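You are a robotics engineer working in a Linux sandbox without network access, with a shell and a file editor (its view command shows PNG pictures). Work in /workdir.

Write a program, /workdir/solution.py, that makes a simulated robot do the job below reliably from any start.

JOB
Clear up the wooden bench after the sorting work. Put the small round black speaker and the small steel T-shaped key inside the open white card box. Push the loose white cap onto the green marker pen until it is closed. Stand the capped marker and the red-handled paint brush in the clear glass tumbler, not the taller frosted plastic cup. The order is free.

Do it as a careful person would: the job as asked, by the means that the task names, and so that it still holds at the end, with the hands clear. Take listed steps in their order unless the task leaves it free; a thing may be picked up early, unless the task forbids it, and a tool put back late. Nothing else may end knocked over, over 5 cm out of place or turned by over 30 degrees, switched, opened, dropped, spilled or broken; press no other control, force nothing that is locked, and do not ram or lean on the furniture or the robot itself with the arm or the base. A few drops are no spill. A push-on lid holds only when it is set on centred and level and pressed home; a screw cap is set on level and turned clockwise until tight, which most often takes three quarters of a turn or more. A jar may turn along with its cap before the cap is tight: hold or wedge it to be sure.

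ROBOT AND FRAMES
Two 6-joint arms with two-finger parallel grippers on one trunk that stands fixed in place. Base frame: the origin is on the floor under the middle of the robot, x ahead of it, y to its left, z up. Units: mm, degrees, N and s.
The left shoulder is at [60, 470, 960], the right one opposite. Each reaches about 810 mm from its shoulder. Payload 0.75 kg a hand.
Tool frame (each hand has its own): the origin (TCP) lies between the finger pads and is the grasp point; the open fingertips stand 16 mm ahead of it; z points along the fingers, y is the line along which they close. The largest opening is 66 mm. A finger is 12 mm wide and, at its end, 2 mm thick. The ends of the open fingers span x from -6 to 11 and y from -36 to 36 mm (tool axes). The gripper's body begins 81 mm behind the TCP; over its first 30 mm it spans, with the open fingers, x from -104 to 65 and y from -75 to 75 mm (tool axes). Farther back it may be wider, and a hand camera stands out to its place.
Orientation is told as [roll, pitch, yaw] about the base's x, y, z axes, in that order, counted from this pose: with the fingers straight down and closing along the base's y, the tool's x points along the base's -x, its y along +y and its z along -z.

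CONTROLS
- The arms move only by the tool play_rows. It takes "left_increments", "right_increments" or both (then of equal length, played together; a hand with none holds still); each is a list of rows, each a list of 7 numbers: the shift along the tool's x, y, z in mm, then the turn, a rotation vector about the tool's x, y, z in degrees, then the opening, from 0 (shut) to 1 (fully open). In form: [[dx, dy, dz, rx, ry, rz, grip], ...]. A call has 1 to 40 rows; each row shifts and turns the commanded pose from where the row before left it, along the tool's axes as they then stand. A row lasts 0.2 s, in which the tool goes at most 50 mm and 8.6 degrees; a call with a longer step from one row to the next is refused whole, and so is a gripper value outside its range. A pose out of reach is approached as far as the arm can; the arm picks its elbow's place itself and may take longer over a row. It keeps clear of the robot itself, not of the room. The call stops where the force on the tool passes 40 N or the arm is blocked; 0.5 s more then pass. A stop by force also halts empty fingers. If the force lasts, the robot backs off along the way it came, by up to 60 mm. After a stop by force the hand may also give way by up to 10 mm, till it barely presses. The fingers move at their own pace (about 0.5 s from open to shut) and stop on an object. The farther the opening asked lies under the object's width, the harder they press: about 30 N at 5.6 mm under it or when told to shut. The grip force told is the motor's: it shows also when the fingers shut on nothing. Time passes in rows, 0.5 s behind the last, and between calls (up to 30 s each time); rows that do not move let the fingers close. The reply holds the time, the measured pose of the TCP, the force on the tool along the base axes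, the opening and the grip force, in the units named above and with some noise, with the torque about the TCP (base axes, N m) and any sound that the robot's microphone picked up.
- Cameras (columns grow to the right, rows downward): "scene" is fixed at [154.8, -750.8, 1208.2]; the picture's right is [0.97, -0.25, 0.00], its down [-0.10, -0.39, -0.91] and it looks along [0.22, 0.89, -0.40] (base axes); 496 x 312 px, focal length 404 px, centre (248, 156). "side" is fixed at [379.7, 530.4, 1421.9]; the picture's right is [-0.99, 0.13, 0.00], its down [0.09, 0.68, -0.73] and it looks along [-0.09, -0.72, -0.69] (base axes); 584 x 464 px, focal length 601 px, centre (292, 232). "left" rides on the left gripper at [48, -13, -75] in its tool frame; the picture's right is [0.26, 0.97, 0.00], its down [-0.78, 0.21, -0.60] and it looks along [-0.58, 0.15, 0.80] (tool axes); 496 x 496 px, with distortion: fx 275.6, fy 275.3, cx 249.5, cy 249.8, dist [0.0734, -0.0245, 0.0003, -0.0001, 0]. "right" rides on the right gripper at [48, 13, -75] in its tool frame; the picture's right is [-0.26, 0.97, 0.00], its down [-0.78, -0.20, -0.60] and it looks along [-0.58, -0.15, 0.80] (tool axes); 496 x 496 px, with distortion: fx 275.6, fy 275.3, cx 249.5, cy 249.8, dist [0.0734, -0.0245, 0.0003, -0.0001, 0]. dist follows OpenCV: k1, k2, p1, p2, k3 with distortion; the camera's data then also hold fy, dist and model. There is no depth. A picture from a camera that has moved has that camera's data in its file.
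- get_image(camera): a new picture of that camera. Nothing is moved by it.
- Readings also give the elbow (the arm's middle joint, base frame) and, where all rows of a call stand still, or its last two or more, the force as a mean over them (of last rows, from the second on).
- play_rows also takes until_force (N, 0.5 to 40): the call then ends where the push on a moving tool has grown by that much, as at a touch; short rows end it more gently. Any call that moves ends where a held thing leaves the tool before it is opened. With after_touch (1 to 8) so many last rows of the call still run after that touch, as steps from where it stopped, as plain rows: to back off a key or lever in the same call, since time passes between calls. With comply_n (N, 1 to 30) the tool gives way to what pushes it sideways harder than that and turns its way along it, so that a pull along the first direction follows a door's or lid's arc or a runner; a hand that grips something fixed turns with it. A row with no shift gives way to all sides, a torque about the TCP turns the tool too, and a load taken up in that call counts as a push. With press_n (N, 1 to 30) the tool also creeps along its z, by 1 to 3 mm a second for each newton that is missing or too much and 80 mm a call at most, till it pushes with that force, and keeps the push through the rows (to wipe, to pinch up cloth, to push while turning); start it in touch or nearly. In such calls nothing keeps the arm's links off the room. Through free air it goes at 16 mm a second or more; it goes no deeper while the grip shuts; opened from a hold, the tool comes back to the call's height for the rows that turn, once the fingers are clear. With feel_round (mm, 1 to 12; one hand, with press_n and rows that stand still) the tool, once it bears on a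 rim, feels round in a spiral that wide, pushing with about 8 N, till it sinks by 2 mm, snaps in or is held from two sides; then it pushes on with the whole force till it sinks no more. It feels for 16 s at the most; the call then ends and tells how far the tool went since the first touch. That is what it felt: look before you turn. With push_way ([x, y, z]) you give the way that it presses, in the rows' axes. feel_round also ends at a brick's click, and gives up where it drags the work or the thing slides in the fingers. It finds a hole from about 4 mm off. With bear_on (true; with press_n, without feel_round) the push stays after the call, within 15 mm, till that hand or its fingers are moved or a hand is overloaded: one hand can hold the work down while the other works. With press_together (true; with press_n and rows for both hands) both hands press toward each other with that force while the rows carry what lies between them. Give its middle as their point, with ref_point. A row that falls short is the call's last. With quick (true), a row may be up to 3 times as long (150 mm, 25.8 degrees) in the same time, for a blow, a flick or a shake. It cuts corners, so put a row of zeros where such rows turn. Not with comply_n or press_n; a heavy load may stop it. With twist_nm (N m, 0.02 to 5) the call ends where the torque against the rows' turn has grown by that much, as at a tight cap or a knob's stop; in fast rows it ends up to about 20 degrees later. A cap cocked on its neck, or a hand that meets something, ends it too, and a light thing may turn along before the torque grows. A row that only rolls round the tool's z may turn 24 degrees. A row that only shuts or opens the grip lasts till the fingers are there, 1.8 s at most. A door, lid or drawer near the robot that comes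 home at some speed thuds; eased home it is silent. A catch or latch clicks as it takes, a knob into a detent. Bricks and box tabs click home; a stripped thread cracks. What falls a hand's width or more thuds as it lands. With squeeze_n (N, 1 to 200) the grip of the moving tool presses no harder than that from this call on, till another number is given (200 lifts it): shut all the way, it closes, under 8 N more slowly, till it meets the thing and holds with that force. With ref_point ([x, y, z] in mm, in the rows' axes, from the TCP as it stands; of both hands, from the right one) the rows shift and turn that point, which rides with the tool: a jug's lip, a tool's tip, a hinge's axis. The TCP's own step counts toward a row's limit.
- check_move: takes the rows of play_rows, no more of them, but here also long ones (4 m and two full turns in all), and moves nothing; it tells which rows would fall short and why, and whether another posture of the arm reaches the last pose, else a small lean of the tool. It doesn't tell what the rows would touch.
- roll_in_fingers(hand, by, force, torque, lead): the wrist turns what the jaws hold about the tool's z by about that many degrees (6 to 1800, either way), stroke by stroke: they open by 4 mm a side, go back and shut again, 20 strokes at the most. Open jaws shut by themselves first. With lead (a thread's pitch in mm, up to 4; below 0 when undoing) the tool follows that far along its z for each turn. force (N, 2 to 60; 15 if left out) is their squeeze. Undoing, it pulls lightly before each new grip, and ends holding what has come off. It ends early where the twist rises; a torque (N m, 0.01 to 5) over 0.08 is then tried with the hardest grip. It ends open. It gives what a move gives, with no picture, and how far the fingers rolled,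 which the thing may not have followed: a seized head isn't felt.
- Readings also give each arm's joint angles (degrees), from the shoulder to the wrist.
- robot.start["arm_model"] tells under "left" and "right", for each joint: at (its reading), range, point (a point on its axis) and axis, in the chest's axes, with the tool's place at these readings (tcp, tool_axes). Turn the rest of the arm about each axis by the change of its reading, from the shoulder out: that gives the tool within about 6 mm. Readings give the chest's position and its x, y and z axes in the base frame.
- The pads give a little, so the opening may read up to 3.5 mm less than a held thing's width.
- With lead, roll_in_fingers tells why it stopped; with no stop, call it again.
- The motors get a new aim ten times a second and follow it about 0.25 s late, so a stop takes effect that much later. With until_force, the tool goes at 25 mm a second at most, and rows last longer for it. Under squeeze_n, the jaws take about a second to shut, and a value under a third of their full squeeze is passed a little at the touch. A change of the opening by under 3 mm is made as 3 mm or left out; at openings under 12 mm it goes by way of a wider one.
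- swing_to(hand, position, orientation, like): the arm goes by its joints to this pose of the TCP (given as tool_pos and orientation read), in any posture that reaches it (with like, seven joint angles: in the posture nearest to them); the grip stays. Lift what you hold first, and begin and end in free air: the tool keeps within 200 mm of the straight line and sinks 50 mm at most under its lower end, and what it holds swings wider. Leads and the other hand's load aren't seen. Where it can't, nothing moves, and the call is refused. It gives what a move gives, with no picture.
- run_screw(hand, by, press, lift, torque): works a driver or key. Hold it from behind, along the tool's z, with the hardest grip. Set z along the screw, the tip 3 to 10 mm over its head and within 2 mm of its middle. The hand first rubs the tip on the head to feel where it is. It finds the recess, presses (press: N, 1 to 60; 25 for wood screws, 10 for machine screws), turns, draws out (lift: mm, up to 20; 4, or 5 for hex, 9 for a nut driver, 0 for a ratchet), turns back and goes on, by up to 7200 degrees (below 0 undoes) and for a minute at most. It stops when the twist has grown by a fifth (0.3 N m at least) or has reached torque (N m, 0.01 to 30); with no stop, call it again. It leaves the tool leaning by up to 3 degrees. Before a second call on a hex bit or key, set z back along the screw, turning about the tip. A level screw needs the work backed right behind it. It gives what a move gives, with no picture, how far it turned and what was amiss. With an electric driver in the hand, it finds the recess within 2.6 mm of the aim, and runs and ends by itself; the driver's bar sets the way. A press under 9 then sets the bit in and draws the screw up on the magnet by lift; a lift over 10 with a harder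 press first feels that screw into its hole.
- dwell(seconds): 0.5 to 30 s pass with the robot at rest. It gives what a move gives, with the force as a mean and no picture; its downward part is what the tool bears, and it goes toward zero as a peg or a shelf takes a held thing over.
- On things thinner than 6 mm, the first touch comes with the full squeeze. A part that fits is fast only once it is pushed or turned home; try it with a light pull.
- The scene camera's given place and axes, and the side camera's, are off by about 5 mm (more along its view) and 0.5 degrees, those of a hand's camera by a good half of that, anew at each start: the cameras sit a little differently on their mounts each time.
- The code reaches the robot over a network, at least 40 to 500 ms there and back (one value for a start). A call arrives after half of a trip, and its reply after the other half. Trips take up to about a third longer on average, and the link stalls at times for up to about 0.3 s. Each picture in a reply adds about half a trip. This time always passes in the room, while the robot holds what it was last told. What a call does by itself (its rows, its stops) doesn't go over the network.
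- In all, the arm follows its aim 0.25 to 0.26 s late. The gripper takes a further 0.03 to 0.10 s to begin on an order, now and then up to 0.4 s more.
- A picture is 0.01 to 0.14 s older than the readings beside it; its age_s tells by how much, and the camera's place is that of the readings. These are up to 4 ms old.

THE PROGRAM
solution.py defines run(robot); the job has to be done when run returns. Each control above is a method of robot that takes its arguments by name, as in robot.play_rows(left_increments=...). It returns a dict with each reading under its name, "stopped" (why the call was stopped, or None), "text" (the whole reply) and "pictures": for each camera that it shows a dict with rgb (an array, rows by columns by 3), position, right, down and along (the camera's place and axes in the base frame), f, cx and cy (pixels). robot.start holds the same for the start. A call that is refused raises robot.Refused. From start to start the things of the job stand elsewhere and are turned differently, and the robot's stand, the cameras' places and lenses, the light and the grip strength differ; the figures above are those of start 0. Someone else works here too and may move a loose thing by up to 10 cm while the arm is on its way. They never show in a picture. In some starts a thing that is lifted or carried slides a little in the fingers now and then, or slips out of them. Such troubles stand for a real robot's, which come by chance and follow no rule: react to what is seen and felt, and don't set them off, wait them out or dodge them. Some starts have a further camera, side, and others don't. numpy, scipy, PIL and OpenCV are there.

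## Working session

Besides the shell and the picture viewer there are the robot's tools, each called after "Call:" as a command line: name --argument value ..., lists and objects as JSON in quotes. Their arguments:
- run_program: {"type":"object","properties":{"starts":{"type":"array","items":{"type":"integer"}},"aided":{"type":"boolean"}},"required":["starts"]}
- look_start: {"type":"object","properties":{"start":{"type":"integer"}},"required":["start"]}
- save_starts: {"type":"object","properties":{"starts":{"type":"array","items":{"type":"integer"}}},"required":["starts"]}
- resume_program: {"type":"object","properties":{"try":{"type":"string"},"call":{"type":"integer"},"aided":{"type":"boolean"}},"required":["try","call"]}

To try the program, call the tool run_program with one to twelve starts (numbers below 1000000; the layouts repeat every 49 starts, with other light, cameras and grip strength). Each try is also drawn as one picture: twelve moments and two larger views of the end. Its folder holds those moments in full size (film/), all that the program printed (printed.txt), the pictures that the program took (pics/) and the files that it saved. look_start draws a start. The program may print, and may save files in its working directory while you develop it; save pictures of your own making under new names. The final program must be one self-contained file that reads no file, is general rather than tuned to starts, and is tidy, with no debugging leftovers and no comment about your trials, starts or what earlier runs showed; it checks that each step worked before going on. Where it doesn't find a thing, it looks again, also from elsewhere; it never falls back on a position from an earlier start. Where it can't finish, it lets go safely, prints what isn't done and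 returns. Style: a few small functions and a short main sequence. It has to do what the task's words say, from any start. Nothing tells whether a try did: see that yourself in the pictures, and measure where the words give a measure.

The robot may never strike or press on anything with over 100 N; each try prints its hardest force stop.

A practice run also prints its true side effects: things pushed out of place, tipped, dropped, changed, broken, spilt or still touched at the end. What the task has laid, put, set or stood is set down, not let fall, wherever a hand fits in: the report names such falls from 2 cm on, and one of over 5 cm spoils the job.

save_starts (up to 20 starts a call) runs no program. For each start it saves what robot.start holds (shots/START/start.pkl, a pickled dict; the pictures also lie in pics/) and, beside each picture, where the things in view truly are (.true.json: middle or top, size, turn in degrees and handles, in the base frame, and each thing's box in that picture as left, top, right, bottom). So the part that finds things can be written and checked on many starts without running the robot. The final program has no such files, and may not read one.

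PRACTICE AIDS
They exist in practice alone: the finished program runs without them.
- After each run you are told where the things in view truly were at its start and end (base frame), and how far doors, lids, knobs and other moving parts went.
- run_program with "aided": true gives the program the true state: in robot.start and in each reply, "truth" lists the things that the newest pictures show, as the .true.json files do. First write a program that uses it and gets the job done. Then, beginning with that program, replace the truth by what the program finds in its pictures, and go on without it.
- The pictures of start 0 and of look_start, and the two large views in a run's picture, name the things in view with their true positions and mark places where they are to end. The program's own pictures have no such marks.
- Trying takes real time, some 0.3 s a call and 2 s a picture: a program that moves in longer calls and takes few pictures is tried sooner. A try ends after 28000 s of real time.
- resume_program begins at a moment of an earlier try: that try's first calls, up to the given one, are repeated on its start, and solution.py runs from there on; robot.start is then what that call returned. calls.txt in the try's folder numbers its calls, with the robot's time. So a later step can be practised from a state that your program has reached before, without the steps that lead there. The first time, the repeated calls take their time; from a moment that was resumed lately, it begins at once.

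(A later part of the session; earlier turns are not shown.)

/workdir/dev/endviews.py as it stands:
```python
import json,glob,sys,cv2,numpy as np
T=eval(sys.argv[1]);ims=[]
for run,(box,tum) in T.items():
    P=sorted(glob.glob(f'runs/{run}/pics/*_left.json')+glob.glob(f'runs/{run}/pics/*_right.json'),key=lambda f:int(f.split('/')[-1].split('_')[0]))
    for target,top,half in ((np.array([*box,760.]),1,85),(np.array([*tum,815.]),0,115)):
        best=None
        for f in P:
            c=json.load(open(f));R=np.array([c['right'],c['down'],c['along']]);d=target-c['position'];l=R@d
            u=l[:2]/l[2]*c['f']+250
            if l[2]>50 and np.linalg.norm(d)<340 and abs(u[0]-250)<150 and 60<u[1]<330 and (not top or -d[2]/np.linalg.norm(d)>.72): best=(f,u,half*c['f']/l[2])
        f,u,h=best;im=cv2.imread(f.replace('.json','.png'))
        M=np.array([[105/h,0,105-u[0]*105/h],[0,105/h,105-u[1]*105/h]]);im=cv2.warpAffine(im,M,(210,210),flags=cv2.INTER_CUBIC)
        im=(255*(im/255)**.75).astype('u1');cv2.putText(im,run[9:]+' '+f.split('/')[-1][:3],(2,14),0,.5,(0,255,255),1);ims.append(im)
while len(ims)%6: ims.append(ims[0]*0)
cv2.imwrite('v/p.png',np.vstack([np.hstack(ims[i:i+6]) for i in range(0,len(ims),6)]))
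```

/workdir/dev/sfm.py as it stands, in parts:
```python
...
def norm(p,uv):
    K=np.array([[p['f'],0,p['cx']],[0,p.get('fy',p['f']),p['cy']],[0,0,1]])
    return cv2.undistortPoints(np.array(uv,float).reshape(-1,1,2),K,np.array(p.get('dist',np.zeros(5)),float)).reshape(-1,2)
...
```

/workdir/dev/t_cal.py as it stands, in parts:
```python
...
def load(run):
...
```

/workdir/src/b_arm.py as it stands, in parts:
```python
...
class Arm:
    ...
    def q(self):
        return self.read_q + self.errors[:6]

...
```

View /workdir/v/p.png

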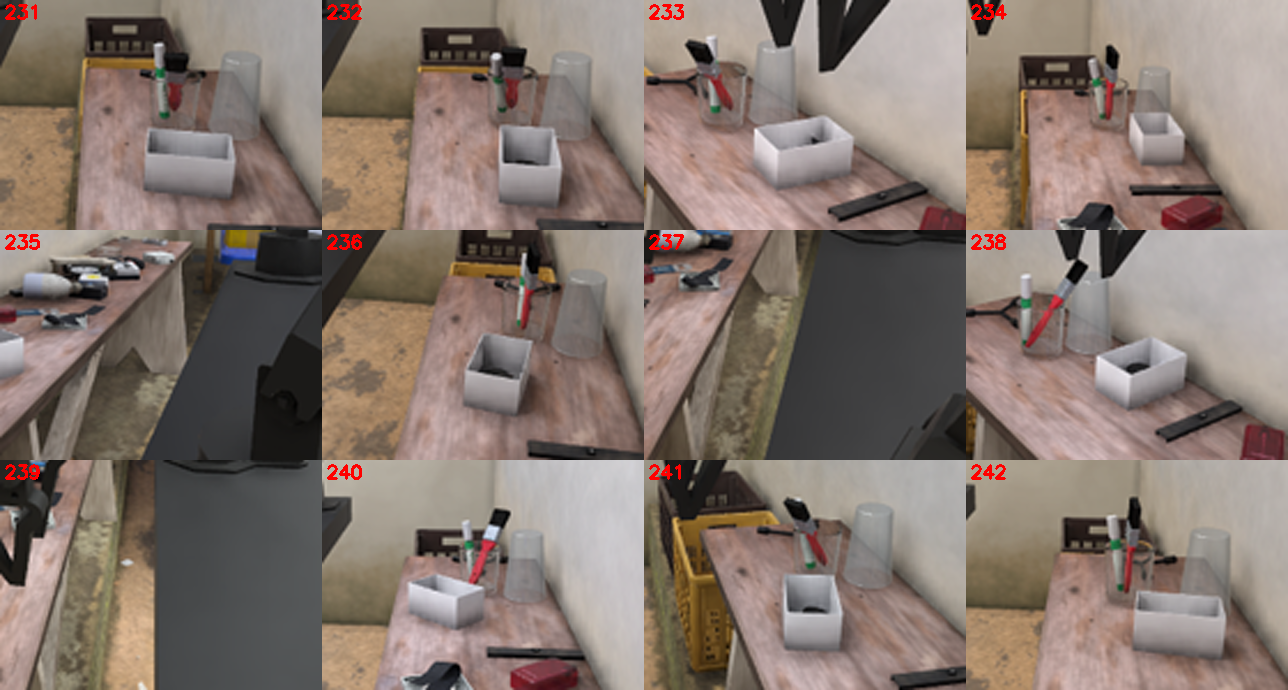

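View /workdir/runs/040_start234/film.png

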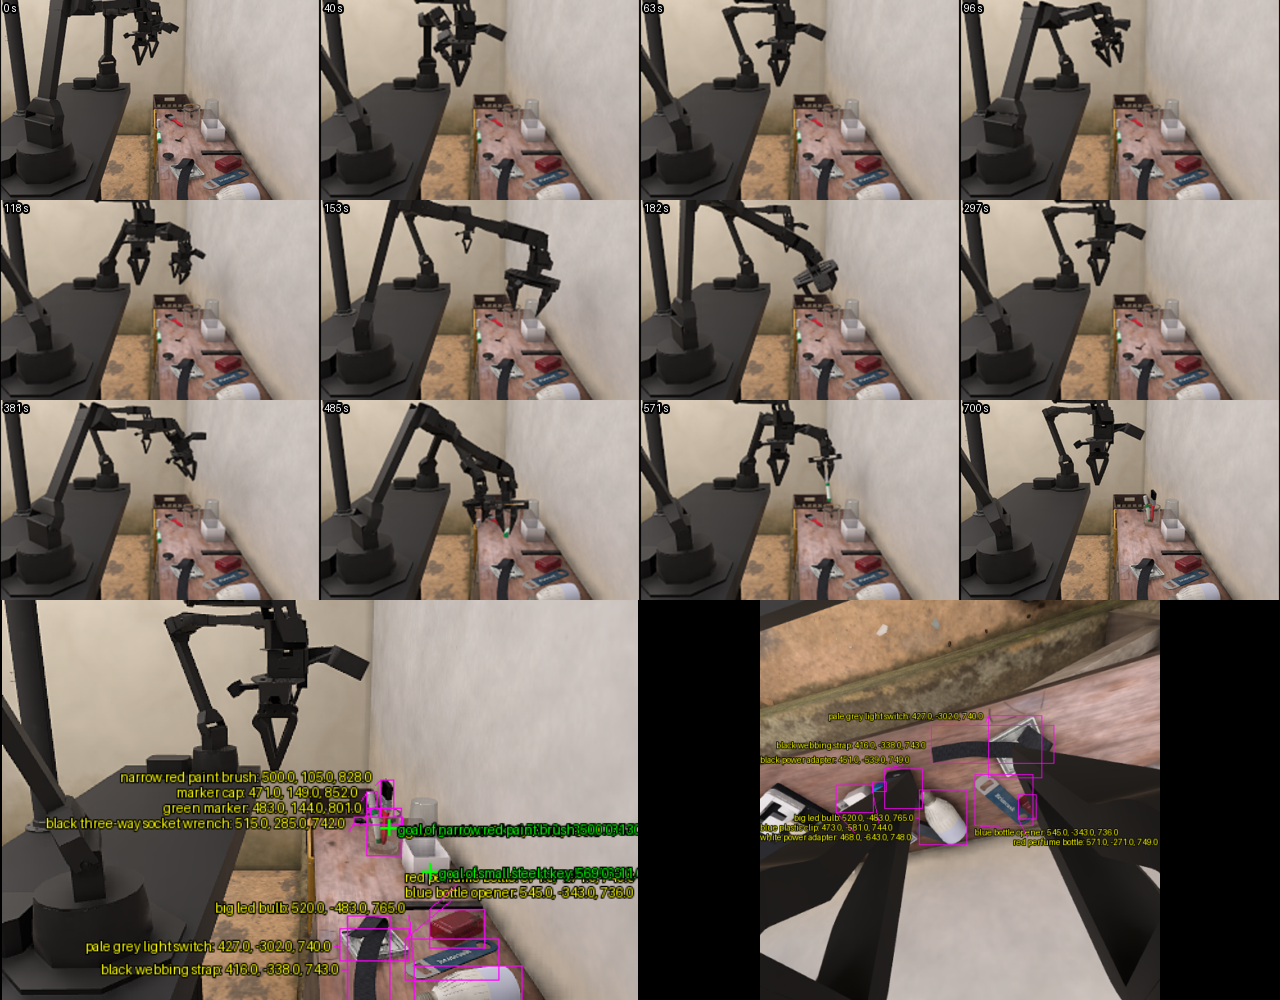

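Call:
run_program --starts '[243,244,245,246,247,248,249,250,251,252,253,254]'

```text
start 243: the program ran to its end; ended at 584 s after 199 calls; force stops 0; side effects: none; picture: runs/041_start243/film.png
truly, at the start (base frame, mm): small black speaker middle [423.0, -176.0, 742.0], turned -100.0 degrees; small steel t key middle [424.0, -97.0, 738.0], turned -43.0 degrees; green marker middle [345.0, -75.0, 743.0], turned 0.0 degrees; glass tumbler middle [500.0, 80.0, 780.0], turned -90.0 degrees; narrow red paint brush middle [401.0, 117.0, 741.0], turned -86.0 degrees; marker cap middle [345.0, 52.0, 752.0], turned -90.0 degrees; frosted plastic cup middle [588.0, 60.0, 797.0], turned -90.0 degrees; black three-way socket wrench middle [515.0, 235.0, 742.0], turned -90.0 degrees; white card insert middle [552.0, -75.0, 763.0], turned 117.0 degrees; pale grey light switch middle [427.0, -352.0, 740.0], turned -73.0 degrees; black webbing strap middle [416.0, -388.0, 743.0], its own corners [[414.0, -516.0, 735.0], [406.0, -355.0, 747.0], [387.0, -332.0, 741.0], [384.0, -509.0, 735.0]], 88% lying open; black trim bar middle [570.0, -220.0, 741.0], turned 0.0 degrees; red perfume bottle middle [571.0, -321.0, 749.0], turned 35.0 degrees
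truly, at the end (base frame, mm): small black speaker middle [555.0, -64.0, 748.0], turned -15.0 degrees; small steel t key middle [569.0, -69.0, 742.0], turned 120.0 degrees; green marker middle [482.0, 89.0, 801.0], turned 85.0 degrees; glass tumbler middle [500.0, 80.0, 780.0], turned -90.0 degrees; narrow red paint brush middle [498.0, 58.0, 818.0], turned -96.0 degrees; black webbing strap middle [416.0, -388.0, 743.0], its own corners [[414.0, -516.0, 735.0], [406.0, -355.0, 747.0], [387.0, -332.0, 741.0], [384.0, -509.0, 735.0]], 88% lying open; pale grey light switch middle [427.0, -352.0, 740.0], turned -73.0 degrees; marker cap middle [478.0, 90.0, 853.0], turned -19.0 degrees; black three-way socket wrench middle [515.0, 235.0, 742.0], turned -90.0 degrees; black power adapter middle [451.0, -589.0, 749.0], turned 176.0 degrees; big led bulb middle [520.0, -533.0, 765.0], turned -76.0 degrees; blue bottle opener middle [545.0, -393.0, 736.0], turned -150.0 degrees; red perfume bottle middle [571.0, -321.0, 749.0], turned 35.0 degrees; blue plastic clip middle [473.0, -631.0, 744.0], turned -178.0 degrees
truly, parts that move: perfume bottle sprayer slides from 0 (shut) to 2 (open) mm: -0 at the start, -0 to -0 on the way, -0 at the end

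start 244: the program ran to its end; ended at 625 s after 209 calls; force stops 0; side effects: none; picture: runs/041_start244/film.png
truly, at the start (base frame, mm): small black speaker middle [365.0, -137.0, 742.0], turned -118.0 degrees; white card insert top [572.0, -63.0, 736.0], turned -135.0 degrees; small steel t key middle [454.0, -122.0, 738.0], turned 93.0 degrees; green marker middle [345.0, -25.0, 743.0], turned 0.0 degrees; glass tumbler middle [500.0, 130.0, 780.0], turned -90.0 degrees; narrow red paint brush middle [414.0, 127.0, 741.0], turned 88.0 degrees; marker cap middle [345.0, 102.0, 752.0], turned -90.0 degrees; frosted plastic cup middle [588.0, 110.0, 797.0], turned -90.0 degrees; black three-way socket wrench middle [515.0, 285.0, 742.0], turned -90.0 degrees; pale grey light switch middle [427.0, -302.0, 740.0], turned -73.0 degrees; black webbing strap middle [416.0, -338.0, 743.0], its own corners [[414.0, -465.0, 735.0], [406.0, -305.0, 747.0], [387.0, -282.0, 741.0], [384.0, -458.0, 735.0]], 88% lying open; white card insert middle [572.0, -63.0, 763.0], turned -135.0 degrees; black trim bar middle [570.0, -170.0, 741.0], turned 0.0 degrees; red perfume bottle middle [571.0, -271.0, 749.0], turned 35.0 degrees; perfume bottle sprayer middle [612.0, -242.0, 749.0], slid to -0.0 (shut 0.0, open 2.0); blue bottle opener middle [546.0, -343.0, 736.0], turned -150.0 degrees
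truly, at the end (base frame, mm): small black speaker middle [597.0, -45.0, 748.0], turned 144.0 degrees; small steel t key middle [589.0, -47.0, 742.0], turned 137.0 degrees; green marker middle [474.0, 133.0, 801.0], turned -58.0 degrees; glass tumbler middle [500.0, 130.0, 780.0], turned -90.0 degrees; narrow red paint brush middle [527.0, 135.0, 822.0], turned 8.0 degrees; black webbing strap middle [416.0, -338.0, 743.0], its own corners [[414.0, -465.0, 735.0], [406.0, -305.0, 747.0], [387.0, -282.0, 741.0], [384.0, -458.0, 735.0]], 88% lying open; pale grey light switch middle [427.0, -302.0, 740.0], turned -73.0 degrees; marker cap middle [472.0, 138.0, 853.0], turned 27.0 degrees; black power adapter middle [451.0, -539.0, 749.0], turned 176.0 degrees; black three-way socket wrench middle [515.0, 285.0, 742.0], turned -90.0 degrees; big led bulb middle [520.0, -483.0, 765.0], turned -76.0 degrees; blue plastic clip middle [474.0, -581.0, 744.0], turned -178.0 degrees; blue bottle opener middle [546.0, -343.0, 736.0], turned -150.0 degrees; red perfume bottle middle [571.0, -271.0, 749.0], turned 35.0 degrees; white power adapter middle [468.0, -643.0, 748.0], turned -79.0 degrees
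truly, parts that move: perfume bottle sprayer slides from 0 (shut) to 2 (open) mm: -0 at the start, -0 to -0 on the way, -0 at the end; timer dial turns from 0 (shut) to 330 (open) degrees: 0 at the start, 0 to 0 on the way, 0 at the end

start 245: the program ran to its end; ended at 605 s after 211 calls; force stops 0; side effects: none; picture: runs/041_start245/film.png
truly, at the start (base frame, mm): small black speaker middle [431.0, -87.0, 742.0], turned -75.0 degrees; white card insert top [531.0, -96.0, 736.0], turned -9.0 degrees; small steel t key middle [388.0, -242.0, 738.0], turned -24.0 degrees; green marker middle [345.0, -75.0, 743.0], turned 0.0 degrees; glass tumbler middle [500.0, 80.0, 780.0], turned -90.0 degrees; narrow red paint brush middle [417.0, 62.0, 741.0], turned -85.0 degrees; marker cap middle [345.0, 52.0, 752.0], turned -90.0 degrees; frosted plastic cup middle [588.0, 60.0, 797.0], turned -90.0 degrees; black three-way socket wrench middle [515.0, 235.0, 742.0], turned -90.0 degrees; white card insert middle [531.0, -96.0, 763.0], turned -9.0 degrees; pale grey light switch middle [427.0, -352.0, 740.0], turned -73.0 degrees; black webbing strap middle [416.0, -388.0, 743.0], its own corners [[414.0, -516.0, 735.0], [406.0, -355.0, 747.0], [387.0, -332.0, 741.0], [384.0, -509.0, 735.0]], 88% lying open; black trim bar middle [570.0, -220.0, 741.0], turned 0.0 degrees; red perfume bottle middle [571.0, -321.0, 749.0], turned 35.0 degrees
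truly, at the end (base frame, mm): small black speaker middle [539.0, -84.0, 748.0], turned 14.0 degrees; white card insert top [531.0, -96.0, 736.0], turned -9.0 degrees; small steel t key middle [521.0, -87.0, 742.0], turned 171.0 degrees; green marker middle [481.0, 87.0, 801.0], turned 132.0 degrees; glass tumbler middle [500.0, 80.0, 780.0], turned -90.0 degrees; narrow red paint brush middle [516.0, 96.0, 818.0], turned 45.0 degrees; black webbing strap middle [416.0, -388.0, 743.0], its own corners [[414.0, -516.0, 735.0], [406.0, -355.0, 747.0], [387.0, -332.0, 741.0], [384.0, -509.0, 735.0]], 88% lying open; pale grey light switch middle [427.0, -352.0, 740.0], turned -73.0 degrees; marker cap middle [480.0, 88.0, 853.0], turned -56.0 degrees; black power adapter middle [451.0, -589.0, 749.0], turned 176.0 degrees; black three-way socket wrench middle [515.0, 235.0, 742.0], turned -90.0 degrees; big led bulb middle [520.0, -533.0, 765.0], turned -76.0 degrees; blue bottle opener middle [545.0, -393.0, 736.0], turned -150.0 degrees; red perfume bottle middle [571.0, -321.0, 749.0], turned 35.0 degrees; blue plastic clip middle [473.0, -631.0, 744.0], turned -178.0 degrees
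truly, parts that move: perfume bottle sprayer slides from 0 (shut) to 2 (open) mm: -0 at the start, -0 to -0 on the way, -0 at the end

start 246: the program ran to its end; ended at 663 s after 205 calls; force stops 0; side effects: none; picture: runs/041_start246/film.png
truly, at the start (base frame, mm): small black speaker middle [503.0, -99.0, 742.0], turned 157.0 degrees; white card insert top [523.0, 15.0, 736.0], turned 176.0 degrees; small steel t key middle [425.0, -173.0, 738.0], turned 55.0 degrees; green marker middle [345.0, -25.0, 743.0], turned 0.0 degrees; glass tumbler middle [500.0, 130.0, 780.0], turned -90.0 degrees; narrow red paint brush middle [383.0, 275.0, 741.0], turned -97.0 degrees; marker cap middle [345.0, 102.0, 752.0], turned -90.0 degrees; pale grey light switch middle [427.0, -302.0, 740.0], turned -73.0 degrees; black webbing strap middle [416.0, -338.0, 743.0], its own corners [[414.0, -465.0, 735.0], [406.0, -305.0, 747.0], [387.0, -282.0, 741.0], [384.0, -458.0, 735.0]], 88% lying open; white card insert middle [523.0, 15.0, 763.0], turned 176.0 degrees; black trim bar middle [570.0, -170.0, 741.0], turned 0.0 degrees; red perfume bottle middle [571.0, -271.0, 749.0], turned 35.0 degrees; perfume bottle sprayer middle [612.0, -242.0, 749.0], slid to -0.0 (shut 0.0, open 2.0); blue bottle opener middle [546.0, -343.0, 736.0], turned -150.0 degrees; frosted plastic cup middle [588.0, 110.0, 797.0], turned -90.0 degrees
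truly, at the end (base frame, mm): small black speaker middle [554.0, 20.0, 748.0], turned -140.0 degrees; white card insert top [520.0, 13.0, 736.0], turned 176.0 degrees; small steel t key middle [545.0, 10.0, 742.0], turned 78.0 degrees; green marker middle [500.0, 148.0, 800.0], turned 140.0 degrees; glass tumbler middle [500.0, 130.0, 780.0], turned -90.0 degrees; narrow red paint brush middle [480.0, 121.0, 818.0], turned -160.0 degrees; black webbing strap middle [416.0, -338.0, 743.0], its own corners [[414.0, -465.0, 735.0], [406.0, -305.0, 747.0], [387.0, -282.0, 741.0], [384.0, -458.0, 735.0]], 88% lying open; pale grey light switch middle [427.0, -302.0, 740.0], turned -73.0 degrees; marker cap middle [499.0, 147.0, 853.0], turned 64.0 degrees; black power adapter middle [451.0, -539.0, 749.0], turned 176.0 degrees; black three-way socket wrench middle [515.0, 285.0, 742.0], turned -90.0 degrees; big led bulb middle [520.0, -483.0, 765.0], turned -76.0 degrees; blue plastic clip middle [474.0, -581.0, 744.0], turned -178.0 degrees; blue bottle opener middle [546.0, -343.0, 736.0], turned -150.0 degrees; round yellow sticker middle [468.0, -644.0, 762.0], its own corners [[455.0, -635.0, 762.0], [459.0, -657.0, 762.0], [485.0, -652.0, 762.0], [481.0, -630.0, 762.0]], 100% lying open; red perfume bottle middle [571.0, -271.0, 749.0], turned 35.0 degrees
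truly, parts that move: perfume bottle sprayer slides from 0 (shut) to 2 (open) mm: -0 at the start, -0 to -0 on the way, -0 at the end

start 247: the program ran to its end; ended at 603 s after 203 calls; force stops 0; side effects: none; picture: runs/041_start247/film.png
truly, at the start (base frame, mm): small black speaker middle [425.0, -202.0, 742.0], turned -122.0 degrees; white card insert top [612.0, -65.0, 736.0], turned 30.0 degrees; small steel t key middle [476.0, -84.0, 738.0], turned -178.0 degrees; green marker middle [395.0, -25.0, 743.0], turned 0.0 degrees; glass tumbler middle [550.0, 130.0, 780.0], turned -90.0 degrees; narrow red paint brush middle [475.0, 170.0, 741.0], turned 110.0 degrees; marker cap middle [395.0, 102.0, 752.0], turned -90.0 degrees; pale grey light switch middle [477.0, -302.0, 740.0], turned -73.0 degrees; frosted plastic cup middle [638.0, 110.0, 797.0], turned -90.0 degrees; black webbing strap middle [466.0, -338.0, 743.0], its own corners [[464.0, -465.0, 735.0], [456.0, -305.0, 747.0], [437.0, -282.0, 741.0], [434.0, -458.0, 735.0]], 88% lying open; black three-way socket wrench middle [565.0, 285.0, 742.0], turned -90.0 degrees; white card insert middle [612.0, -65.0, 763.0], turned 30.0 degrees; black trim bar middle [620.0, -170.0, 741.0], turned 0.0 degrees; red perfume bottle middle [621.0, -271.0, 749.0], turned 35.0 degrees; blue bottle opener middle [596.0, -343.0, 736.0], turned -150.0 degrees
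truly, at the end (base frame, mm): small black speaker middle [631.0, -51.0, 752.0], turned 31.0 degrees; white card insert top [612.0, -65.0, 736.0], turned 30.0 degrees; small steel t key middle [616.0, -57.0, 742.0], turned 11.0 degrees; green marker middle [526.0, 134.0, 801.0], turned 97.0 degrees; glass tumbler middle [550.0, 130.0, 780.0], turned -90.0 degrees; narrow red paint brush middle [573.0, 135.0, 818.0], turned 22.0 degrees; black webbing strap middle [466.0, -338.0, 743.0], its own corners [[464.0, -465.0, 735.0], [456.0, -305.0, 747.0], [437.0, -282.0, 741.0], [434.0, -458.0, 735.0]], 88% lying open; pale grey light switch middle [477.0, -302.0, 740.0], turned -73.0 degrees; marker cap middle [524.0, 135.0, 853.0], turned -22.0 degrees; black power adapter middle [501.0, -539.0, 749.0], turned 176.0 degrees; black three-way socket wrench middle [565.0, 285.0, 742.0], turned -90.0 degrees; big led bulb middle [570.0, -483.0, 765.0], turned -76.0 degrees; blue plastic clip middle [524.0, -581.0, 744.0], turned -178.0 degrees
truly, parts that move: perfume bottle sprayer slides from 0 (shut) to 2 (open) mm: -0 at the start, -0 to -0 on the way, -0 at the end

start 248: the program ran to its end; ended at 670 s after 208 calls; force stops 0; side effects: none; picture: runs/041_start248/film.png
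truly, at the start (base frame, mm): small black speaker middle [435.0, -130.0, 742.0], turned 65.0 degrees; white card insert top [582.0, -36.0, 736.0], turned -100.0 degrees; small steel t key middle [412.0, -51.0, 738.0], turned -120.0 degrees; green marker middle [345.0, -25.0, 743.0], turned 0.0 degrees; glass tumbler middle [500.0, 130.0, 780.0], turned -90.0 degrees; narrow red paint brush middle [397.0, 93.0, 741.0], turned -90.0 degrees; marker cap middle [345.0, 102.0, 752.0], turned -90.0 degrees; frosted plastic cup middle [588.0, 110.0, 797.0], turned -90.0 degrees; black three-way socket wrench middle [515.0, 285.0, 742.0], turned -90.0 degrees; white card insert middle [582.0, -36.0, 763.0], turned -100.0 degrees; pale grey light switch middle [427.0, -302.0, 740.0], turned -73.0 degrees; black webbing strap middle [416.0, -338.0, 743.0], its own corners [[414.0, -465.0, 735.0], [406.0, -305.0, 747.0], [387.0, -282.0, 741.0], [384.0, -458.0, 735.0]], 88% lying open
truly, at the end (base frame, mm): small black speaker middle [606.0, -7.0, 751.0], turned 103.0 degrees; white card insert top [581.0, -35.0, 736.0], turned -100.0 degrees; small steel t key middle [590.0, -47.0, 742.0], turned 84.0 degrees; green marker middle [488.0, 148.0, 801.0], turned 145.0 degrees; glass tumbler middle [500.0, 130.0, 780.0], turned -90.0 degrees; narrow red paint brush middle [498.0, 104.0, 828.0], turned -85.0 degrees; black webbing strap middle [416.0, -338.0, 743.0], its own corners [[414.0, -465.0, 735.0], [406.0, -305.0, 747.0], [387.0, -282.0, 741.0], [384.0, -458.0, 735.0]], 88% lying open; marker cap middle [481.0, 156.0, 852.0], turned 81.0 degrees; pale grey light switch middle [427.0, -302.0, 740.0], turned -73.0 degrees; black power adapter middle [451.0, -539.0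, 749.0], turned 176.0 degrees; black three-way socket wrench middle [515.0, 285.0, 742.0], turned -90.0 degrees; big led bulb middle [520.0, -483.0, 765.0], turned -76.0 degrees; blue bottle opener middle [546.0, -343.0, 736.0], turned -150.0 degrees; red perfume bottle middle [571.0, -271.0, 749.0], turned 35.0 degrees
truly, parts that move: perfume bottle sprayer slides from 0 (shut) to 2 (open) mm: -0 at the start, -0 to -0 on the way, -0 at the end

start 249: the program ran to its end; ended at 661 s after 217 calls; force stops 0; side effects: none; picture: runs/041_start249/film.png
truly, at the start (base frame, mm): small black speaker middle [427.0, -86.0, 742.0], turned 57.0 degrees; white card insert top [526.0, 23.0, 736.0], turned -150.0 degrees; small steel t key middle [516.0, -75.0, 738.0], turned -12.0 degrees; green marker middle [395.0, 25.0, 743.0], turned 0.0 degrees; glass tumbler middle [550.0, 180.0, 780.0], turned -90.0 degrees; narrow red paint brush middle [453.0, 293.0, 741.0], turned -84.0 degrees; marker cap middle [395.0, 152.0, 752.0], turned -90.0 degrees; pale grey light switch middle [477.0, -252.0, 740.0], turned -73.0 degrees; white card insert middle [526.0, 23.0, 763.0], turned -150.0 degrees; black webbing strap middle [466.0, -288.0, 743.0], its own corners [[464.0, -416.0, 735.0], [456.0, -255.0, 747.0], [437.0, -232.0, 741.0], [434.0, -409.0, 735.0]], 88% lying open; frosted plastic cup middle [638.0, 160.0, 797.0], turned -90.0 degrees; black three-way socket wrench middle [565.0, 335.0, 742.0], turned -90.0 degrees
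truly, at the end (base frame, mm): small black speaker middle [539.0, 15.0, 746.0], turned 76.0 degrees; green marker middle [534.0, 196.0, 801.0], turned 159.0 degrees; glass tumbler middle [550.0, 180.0, 780.0], turned -90.0 degrees; narrow red paint brush middle [556.0, 156.0, 828.0], turned -78.0 degrees; marker cap middle [530.0, 204.0, 852.0], turned 164.0 degrees; black webbing strap middle [466.0, -288.0, 743.0], its own corners [[464.0, -416.0, 735.0], [456.0, -255.0, 747.0], [437.0, -232.0, 741.0], [434.0, -409.0, 735.0]], 88% lying open; black power adapter middle [501.0, -489.0, 749.0], turned 176.0 degrees; pale grey light switch middle [477.0, -252.0, 740.0], turned -73.0 degrees; blue plastic clip middle [523.0, -531.0, 744.0], turned -178.0 degrees; big led bulb middle [570.0, -433.0, 765.0], turned -76.0 degrees; black three-way socket wrench middle [565.0, 335.0, 742.0], turned -90.0 degrees; round yellow sticker middle [518.0, -594.0, 762.0], its own corners [[505.0, -585.0, 762.0], [509.0, -607.0, 762.0], [535.0, -602.0, 762.0], [530.0, -580.0, 762.0]], 100% lying open; white power adapter middle [518.0, -593.0, 748.0], turned -79.0 degrees
truly, parts that move: perfume bottle sprayer slides from 0 (shut) to 2 (open) mm: -0 at the start, -0 to -0 on the way, -0 at the end

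start 250: the program ran to its end; ended at 587 s after 206 calls; force stops 0; side effects: none; picture: runs/041_start250/film.png
truly, at the start (base frame, mm): small black speaker middle [366.0, -185.0, 742.0], turned 52.0 degrees; white card insert top [504.0, -86.0, 736.0], turned 115.0 degrees; small steel t key middle [395.0, -251.0, 738.0], turned 18.0 degrees; green marker middle [345.0, -75.0, 743.0], turned 0.0 degrees; glass tumbler middle [500.0, 80.0, 780.0], turned -90.0 degrees; narrow red paint brush middle [409.0, 104.0, 741.0], turned 97.0 degrees; marker cap middle [345.0, 52.0, 752.0], turned -90.0 degrees; frosted plastic cup middle [588.0, 60.0, 797.0], turned -90.0 degrees; white card insert middle [504.0, -86.0, 763.0], turned 115.0 degrees; black three-way socket wrench middle [515.0, 235.0, 742.0], turned -90.0 degrees; pale grey light switch middle [427.0, -352.0, 740.0], turned -73.0 degrees; black webbing strap middle [416.0, -388.0, 743.0], its own corners [[414.0, -516.0, 735.0], [406.0, -355.0, 747.0], [387.0, -332.0, 741.0], [384.0, -509.0, 735.0]], 88% lying open
truly, at the end (base frame, mm): small black speaker middle [505.0, -86.0, 748.0], turned 123.0 degrees; white card insert top [504.0, -86.0, 736.0], turned 115.0 degrees; small steel t key middle [518.0, -89.0, 742.0], turned 114.0 degrees; green marker middle [495.0, 103.0, 800.0], turned -1.0 degrees; glass tumbler middle [500.0, 80.0, 780.0], turned -90.0 degrees; narrow red paint brush middle [483.0, 65.0, 818.0], turned -141.0 degrees; black webbing strap middle [416.0, -388.0, 743.0], its own corners [[414.0, -516.0, 735.0], [406.0, -355.0, 747.0], [387.0, -332.0, 741.0], [384.0, -509.0, 735.0]], 88% lying open; pale grey light switch middle [427.0, -352.0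, 740.0], turned -73.0 degrees; marker cap middle [494.0, 102.0, 853.0], turned 86.0 degrees; black power adapter middle [451.0, -589.0, 749.0], turned 176.0 degrees; black three-way socket wrench middle [515.0, 235.0, 742.0], turned -90.0 degrees; big led bulb middle [520.0, -533.0, 765.0], turned -76.0 degrees; blue bottle opener middle [545.0, -393.0, 736.0], turned -150.0 degrees; red perfume bottle middle [571.0, -321.0, 749.0], turned 35.0 degrees; blue plastic clip middle [473.0, -631.0, 744.0], turned -178.0 degrees
truly, parts that move: perfume bottle sprayer slides from 0 (shut) to 2 (open) mm: -0 at the start, -0 to -0 on the way, -0 at the end

start 251: the program ran to its end; ended at 627 s after 212 calls; force stops 0; side effects: none; picture: runs/041_start251/film.png
truly, at the start (base frame, mm): small black speaker middle [401.0, -54.0, 742.0], turned 48.0 degrees; white card insert top [593.0, -70.0, 736.0], turned 73.0 degrees; small steel t key middle [387.0, -188.0, 738.0], turned -103.0 degrees; green marker middle [345.0, -25.0, 743.0], turned 0.0 degrees; glass tumbler middle [500.0, 130.0, 780.0], turned -90.0 degrees; narrow red paint brush middle [410.0, 209.0, 741.0], turned -91.0 degrees; pale grey light switch middle [427.0, -302.0, 740.0], turned -73.0 degrees; marker cap middle [345.0, 102.0, 752.0], turned -90.0 degrees; black webbing strap middle [416.0, -338.0, 743.0], its own corners [[414.0, -465.0, 735.0], [406.0, -305.0, 747.0], [387.0, -282.0, 741.0], [384.0, -458.0, 735.0]], 88% lying open; black trim bar middle [570.0, -170.0, 741.0], turned 0.0 degrees; white card insert middle [593.0, -70.0, 763.0], turned 73.0 degrees; red perfume bottle middle [571.0, -271.0, 749.0], turned 35.0 degrees; perfume bottle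 sprayer middle [612.0, -242.0, 749.0], slid to -0.0 (shut 0.0, open 2.0); frosted plastic cup middle [588.0, 110.0, 797.0], turned -90.0 degrees; blue bottle opener middle [546.0, -343.0, 736.0], turned -150.0 degrees
truly, at the end (base frame, mm): small black speaker middle [617.0, -50.0, 756.0], turned 76.0 degrees; white card insert top [593.0, -70.0, 736.0], turned 73.0 degrees; small steel t key middle [605.0, -77.0, 742.0], turned 84.0 degrees; green marker middle [485.0, 139.0, 800.0], turned 151.0 degrees; glass tumbler middle [500.0, 130.0, 780.0], turned -90.0 degrees; narrow red paint brush middle [503.0, 109.0, 818.0], turned -93.0 degrees; black webbing strap middle [416.0, -338.0, 743.0], its own corners [[414.0, -465.0, 735.0], [406.0, -305.0, 747.0], [387.0, -282.0, 741.0], [384.0, -458.0, 735.0]], 88% lying open; pale grey light switch middle [427.0, -302.0, 740.0], turned -73.0 degrees; marker cap middle [485.0, 140.0, 853.0], turned -100.0 degrees; black power adapter middle [451.0, -539.0, 749.0], turned 176.0 degrees; black three-way socket wrench middle [515.0, 285.0, 742.0], turned -90.0 degrees; big led bulb middle [520.0, -483.0, 765.0], turned -76.0 degrees; blue plastic clip middle [474.0, -581.0, 744.0], turned -178.0 degrees; blue bottle opener middle [546.0, -343.0, 736.0], turned -150.0 degrees; red perfume bottle middle [571.0, -271.0, 749.0], turned 35.0 degrees; round yellow sticker middle [468.0, -644.0, 762.0], its own corners [[455.0, -635.0, 762.0], [459.0, -657.0, 762.0], [485.0, -652.0, 762.0], [481.0, -630.0, 762.0]], 100% lying open
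truly, parts that move: perfume bottle sprayer slides from 0 (shut) to 2 (open) mm: -0 at the start, -0 to -0 on the way, -0 at the end

start 252: the program ran to its end; ended at 685 s after 214 calls; force stops 0; side effects: none; picture: runs/041_start252/film.png
truly, at the start (base frame, mm): small black speaker middle [386.0, -196.0, 742.0], turned 47.0 degrees; white card insert top [567.0, -98.0, 736.0], turned 8.0 degrees; small steel t key middle [455.0, -44.0, 738.0], turned 151.0 degrees; green marker middle [345.0, -25.0, 743.0], turned 0.0 degrees; glass tumbler middle [500.0, 130.0, 780.0], turned -90.0 degrees; narrow red paint brush middle [409.0, 128.0, 741.0], turned 103.0 degrees; marker cap middle [345.0, 102.0, 752.0], turned -90.0 degrees; frosted plastic cup middle [588.0, 110.0, 797.0], turned -90.0 degrees; black three-way socket wrench middle [515.0, 285.0, 742.0], turned -90.0 degrees; pale grey light switch middle [427.0, -302.0, 740.0], turned -73.0 degrees; white card insert middle [567.0, -98.0, 763.0], turned 8.0 degrees; black webbing strap middle [416.0, -338.0, 743.0], its own corners [[414.0, -466.0, 735.0], [406.0, -305.0, 747.0], [387.0, -282.0, 741.0], [384.0, -459.0, 735.0]], 88% lying open
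truly, at the end (base frame, mm): small black speaker middle [599.0, -83.0, 746.0], turned 144.0 degrees; white card insert top [567.0, -98.0, 736.0], turned 8.0 degrees; small steel t key middle [552.0, -100.0, 742.0], turned 3.0 degrees; green marker middle [484.0, 143.0, 801.0], turned -29.0 degrees; glass tumbler middle [500.0, 130.0, 780.0], turned -90.0 degrees; narrow red paint brush middle [522.0, 134.0, 818.0], turned 15.0 degrees; black webbing strap middle [416.0, -338.0, 743.0], its own corners [[414.0, -466.0, 735.0], [406.0, -305.0, 747.0], [387.0, -282.0, 741.0], [384.0, -459.0, 735.0]], 88% lying open; pale grey light switch middle [427.0, -302.0, 740.0], turned -73.0 degrees; marker cap middle [485.0, 144.0, 853.0], turned -144.0 degrees; black power adapter middle [451.0, -539.0, 749.0], turned 176.0 degrees; big led bulb middle [520.0, -483.0, 765.0], turned -76.0 degrees; black three-way socket wrench middle [515.0, 285.0, 742.0], turned -90.0 degrees; blue plastic clip middle [473.0, -581.0, 744.0], turned -178.0 degrees; blue bottle opener middle [545.0, -343.0, 736.0], turned -150.0 degrees; red perfume bottle middle [571.0, -271.0, 749.0], turned 35.0 degrees; round yellow sticker middle [468.0, -644.0, 762.0], its own corners [[455.0, -635.0, 762.0], [459.0, -657.0, 762.0], [485.0, -652.0, 762.0], [480.0, -630.0, 762.0]], 100% lying open
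truly, parts that move: perfume bottle sprayer slides from 0 (shut) to 2 (open) mm: -0 at the start, -0 to -0 on the way, -0 at the end

start 253: the program ran to its end; ended at 630 s after 212 calls; force stops 0; side effects: none; picture: runs/041_start253/film.png
truly, at the start (base frame, mm): small black speaker middle [435.0, -37.0, 742.0], turned -133.0 degrees; small steel t key middle [399.0, -154.0, 738.0], turned 113.0 degrees; green marker middle [345.0, -25.0, 743.0], turned 0.0 degrees; glass tumbler middle [500.0, 130.0, 780.0], turned -90.0 degrees; narrow red paint brush middle [394.0, 255.0, 741.0], turned 102.0 degrees; marker cap middle [345.0, 102.0, 752.0], turned -90.0 degrees; white card insert middle [553.0, -44.0, 763.0], turned -106.0 degrees; pale grey light switch middle [427.0, -302.0, 740.0], turned -73.0 degrees; black trim bar middle [570.0, -170.0, 741.0], turned 0.0 degrees; black webbing strap middle [416.0, -338.0, 743.0], its own corners [[414.0, -465.0, 735.0], [406.0, -305.0, 747.0], [387.0, -282.0, 741.0], [384.0, -458.0, 735.0]], 88% lying open; red perfume bottle middle [571.0, -271.0, 749.0], turned 35.0 degrees; frosted plastic cup middle [588.0, 110.0, 797.0], turned -90.0 degrees; perfume bottle sprayer middle [612.0, -242.0, 749.0], slid to -0.0 (shut 0.0, open 2.0); blue bottle opener middle [546.0, -343.0, 736.0], turned -150.0 degrees
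truly, at the end (base frame, mm): small black speaker middle [572.0, -20.0, 750.0], turned -103.0 degrees; small steel t key middle [557.0, -34.0, 742.0], turned 2.0 degrees; green marker middle [486.0, 145.0, 801.0], turned -59.0 degrees; glass tumbler middle [500.0, 130.0, 780.0], turned -90.0 degrees; narrow red paint brush middle [522.0, 135.0, 818.0], turned 14.0 degrees; black webbing strap middle [416.0, -338.0, 743.0], its own corners [[414.0, -465.0, 735.0], [406.0, -305.0, 747.0], [387.0, -282.0, 741.0], [384.0, -458.0, 735.0]], 88% lying open; pale grey light switch middle [427.0, -302.0, 740.0], turned -73.0 degrees; marker cap middle [485.0, 146.0, 853.0], turned 32.0 degrees; black power adapter middle [451.0, -539.0, 749.0], turned 176.0 degrees; black three-way socket wrench middle [515.0, 285.0, 742.0], turned -90.0 degrees; big led bulb middle [520.0, -483.0, 765.0], turned -76.0 degrees; blue plastic clip middle [474.0, -581.0, 744.0], turned -178.0 degrees; blue bottle opener middle [546.0, -343.0, 736.0], turned -150.0 degrees; red perfume bottle middle [571.0, -271.0, 749.0], turned 35.0 degrees; white power adapter middle [468.0, -643.0, 748.0], turned -79.0 degrees
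truly, parts that move: perfume bottle sprayer slides from 0 (shut) to 2 (open) mm: -0 at the start, -0 to -0 on the way, -0 at the end

start 254: the program ran to its end; ended at 656 s after 207 calls; force stops 0; side effects: none; picture: runs/041_start254/film.png
truly, at the start (base frame, mm): small black speaker middle [385.0, -139.0, 742.0], turned -131.0 degrees; white card insert top [584.0, -73.0, 736.0], turned -163.0 degrees; small steel t key middle [425.0, -207.0, 738.0], turned -165.0 degrees; green marker middle [345.0, -25.0, 743.0], turned 0.0 degrees; glass tumbler middle [500.0, 130.0, 780.0], turned -90.0 degrees; narrow red paint brush middle [407.0, 97.0, 741.0], turned -86.0 degrees; marker cap middle [345.0, 102.0, 752.0], turned -90.0 degrees; frosted plastic cup middle [588.0, 110.0, 797.0], turned -90.0 degrees; pale grey light switch middle [427.0, -302.0, 740.0], turned -73.0 degrees; black three-way socket wrench middle [515.0, 285.0, 742.0], turned -90.0 degrees; black webbing strap middle [416.0, -338.0, 743.0], its own corners [[414.0, -465.0, 735.0], [406.0, -305.0, 747.0], [387.0, -282.0, 741.0], [384.0, -458.0, 735.0]], 88% lying open; black trim bar middle [570.0, -170.0, 741.0], turned 0.0 degrees; white card insert middle [584.0, -73.0, 763.0], turned -163.0 degrees; red perfume bottle middle [571.0, -271.0, 749.0], turned 35.0 degrees; perfume bottle sprayer middle [612.0, -242.0, 749.0], slid to -0.0 (shut 0.0, open 2.0); blue bottle opener middle [546.0, -343.0, 736.0], turned -150.0 degrees
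truly, at the end (base frame, mm): small black speaker middle [603.0, -54.0, 750.0], turned -12.0 degrees; white card insert top [584.0, -73.0, 736.0], turned -163.0 degrees; small steel t key middle [581.0, -74.0, 742.0], turned -1.0 degrees; green marker middle [478.0, 139.0, 800.0], turned 92.0 degrees; glass tumbler middle [500.0, 130.0, 780.0], turned -90.0 degrees; narrow red paint brush middle [503.0, 108.0, 818.0], turned -82.0 degrees; black webbing strap middle [416.0, -338.0, 743.0], its own corners [[414.0, -465.0, 735.0], [406.0, -305.0, 747.0], [387.0, -282.0, 741.0], [384.0, -458.0, 735.0]], 88% lying open; pale grey light switch middle [427.0, -302.0, 740.0], turned -73.0 degrees; marker cap middle [479.0, 139.0, 853.0], turned -161.0 degrees; black power adapter middle [451.0, -539.0, 749.0], turned 176.0 degrees; black three-way socket wrench middle [515.0, 285.0, 742.0], turned -90.0 degrees; big led bulb middle [520.0, -483.0, 765.0], turned -76.0 degrees; blue plastic clip middle [474.0, -581.0, 744.0], turned -178.0 degrees; blue bottle opener middle [546.0, -343.0, 736.0], turned -150.0 degrees; round yellow sticker middle [468.0, -644.0, 762.0], its own corners [[455.0, -635.0, 762.0], [459.0, -657.0, 762.0], [485.0, -652.0, 762.0], [481.0, -630.0, 762.0]], 100% lying open; red perfume bottle middle [571.0, -271.0, 749.0], turned 35.0 degrees
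truly, parts that move: perfume bottle sprayer slides from 0 (shut) to 2 (open) mm: -0 at the start, -0 to -0 on the way, -0 at the end
```

```bash
cd /workdir && python3 dev/endviews.py "{'041_start243':((552,-75),(500,80)),'041_start244':((572,-63),(500,130)),'041_start245':((531,-96),(500,80)),'041_start246':((520,13),(500,130)),'041_start247':((612,-65),(550,130)),'041_start248':((581,-35),(500,130)),'041_start249':((526,23),(550,180)),'041_start250':((504,-86),(500,80)),'041_start251':((593,-70),(500,130)),'041_start252':((567,-98),(500,130)),'041_start253':((553,-44),(500,130)),'041_start254':((584,-73),(500,130))}"; cat runs/041_*/printed.txt
```

```text
(no output)
```

View /workdir/v/p.png

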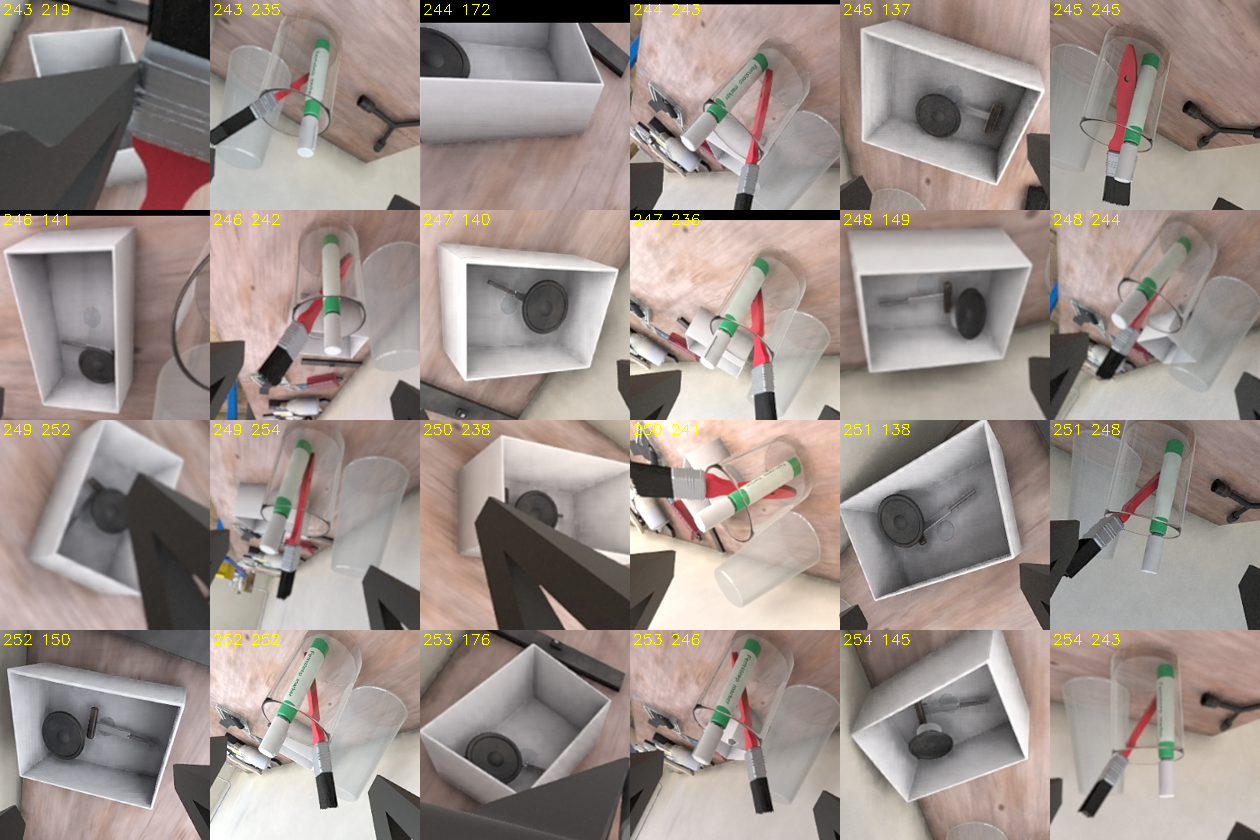

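```bash
cd /workdir && python3 - <<'E'
import json,glob,cv2,numpy as np
P=sorted(glob.glob('runs/041_start249/pics/*_left.json')+glob.glob('runs/041_start249/pics/*_right.json'),key=lambda f:int(f.split('/')[-1].split('_')[0]));ims=[]
for f in P:
    c=json.load(open(f));R=np.array([c['right'],c['down'],c['along']]);d=np.array([526,23,750.])-c['position'];l=R@d;u=l[:2]/l[2]*c['f']+250
    if int(f.split('/')[-1].split('_')[0])>110 and l[2]>50 and np.linalg.norm(d)<340 and abs(u[0]-250)<200 and 40<u[1]<400 and -d[2]/np.linalg.norm(d)>.72:
        h=75*c['f']/l[2];im=cv2.warpAffine(cv2.imread(f.replace('.json','.png')),np.array([[130/h,0,130-u[0]*130/h],[0,130/h,130-u[1]*130/h]]),(260,260),flags=cv2.INTER_CUBIC)
        im=(255*(im/255)**.7).astype('u1');cv2.putText(im,f.split('/')[-1][:3],(2,14),0,.5,(0,255,255),1);ims.append(im)
ims=ims[-8:]
while len(ims)%4: ims.append(ims[0]*0)
cv2.imwrite('v/q.png',np.vstack([np.hstack(ims[i:i+4]) for i in range(0,len(ims),4)]))
E
```

```text
(no output)
```

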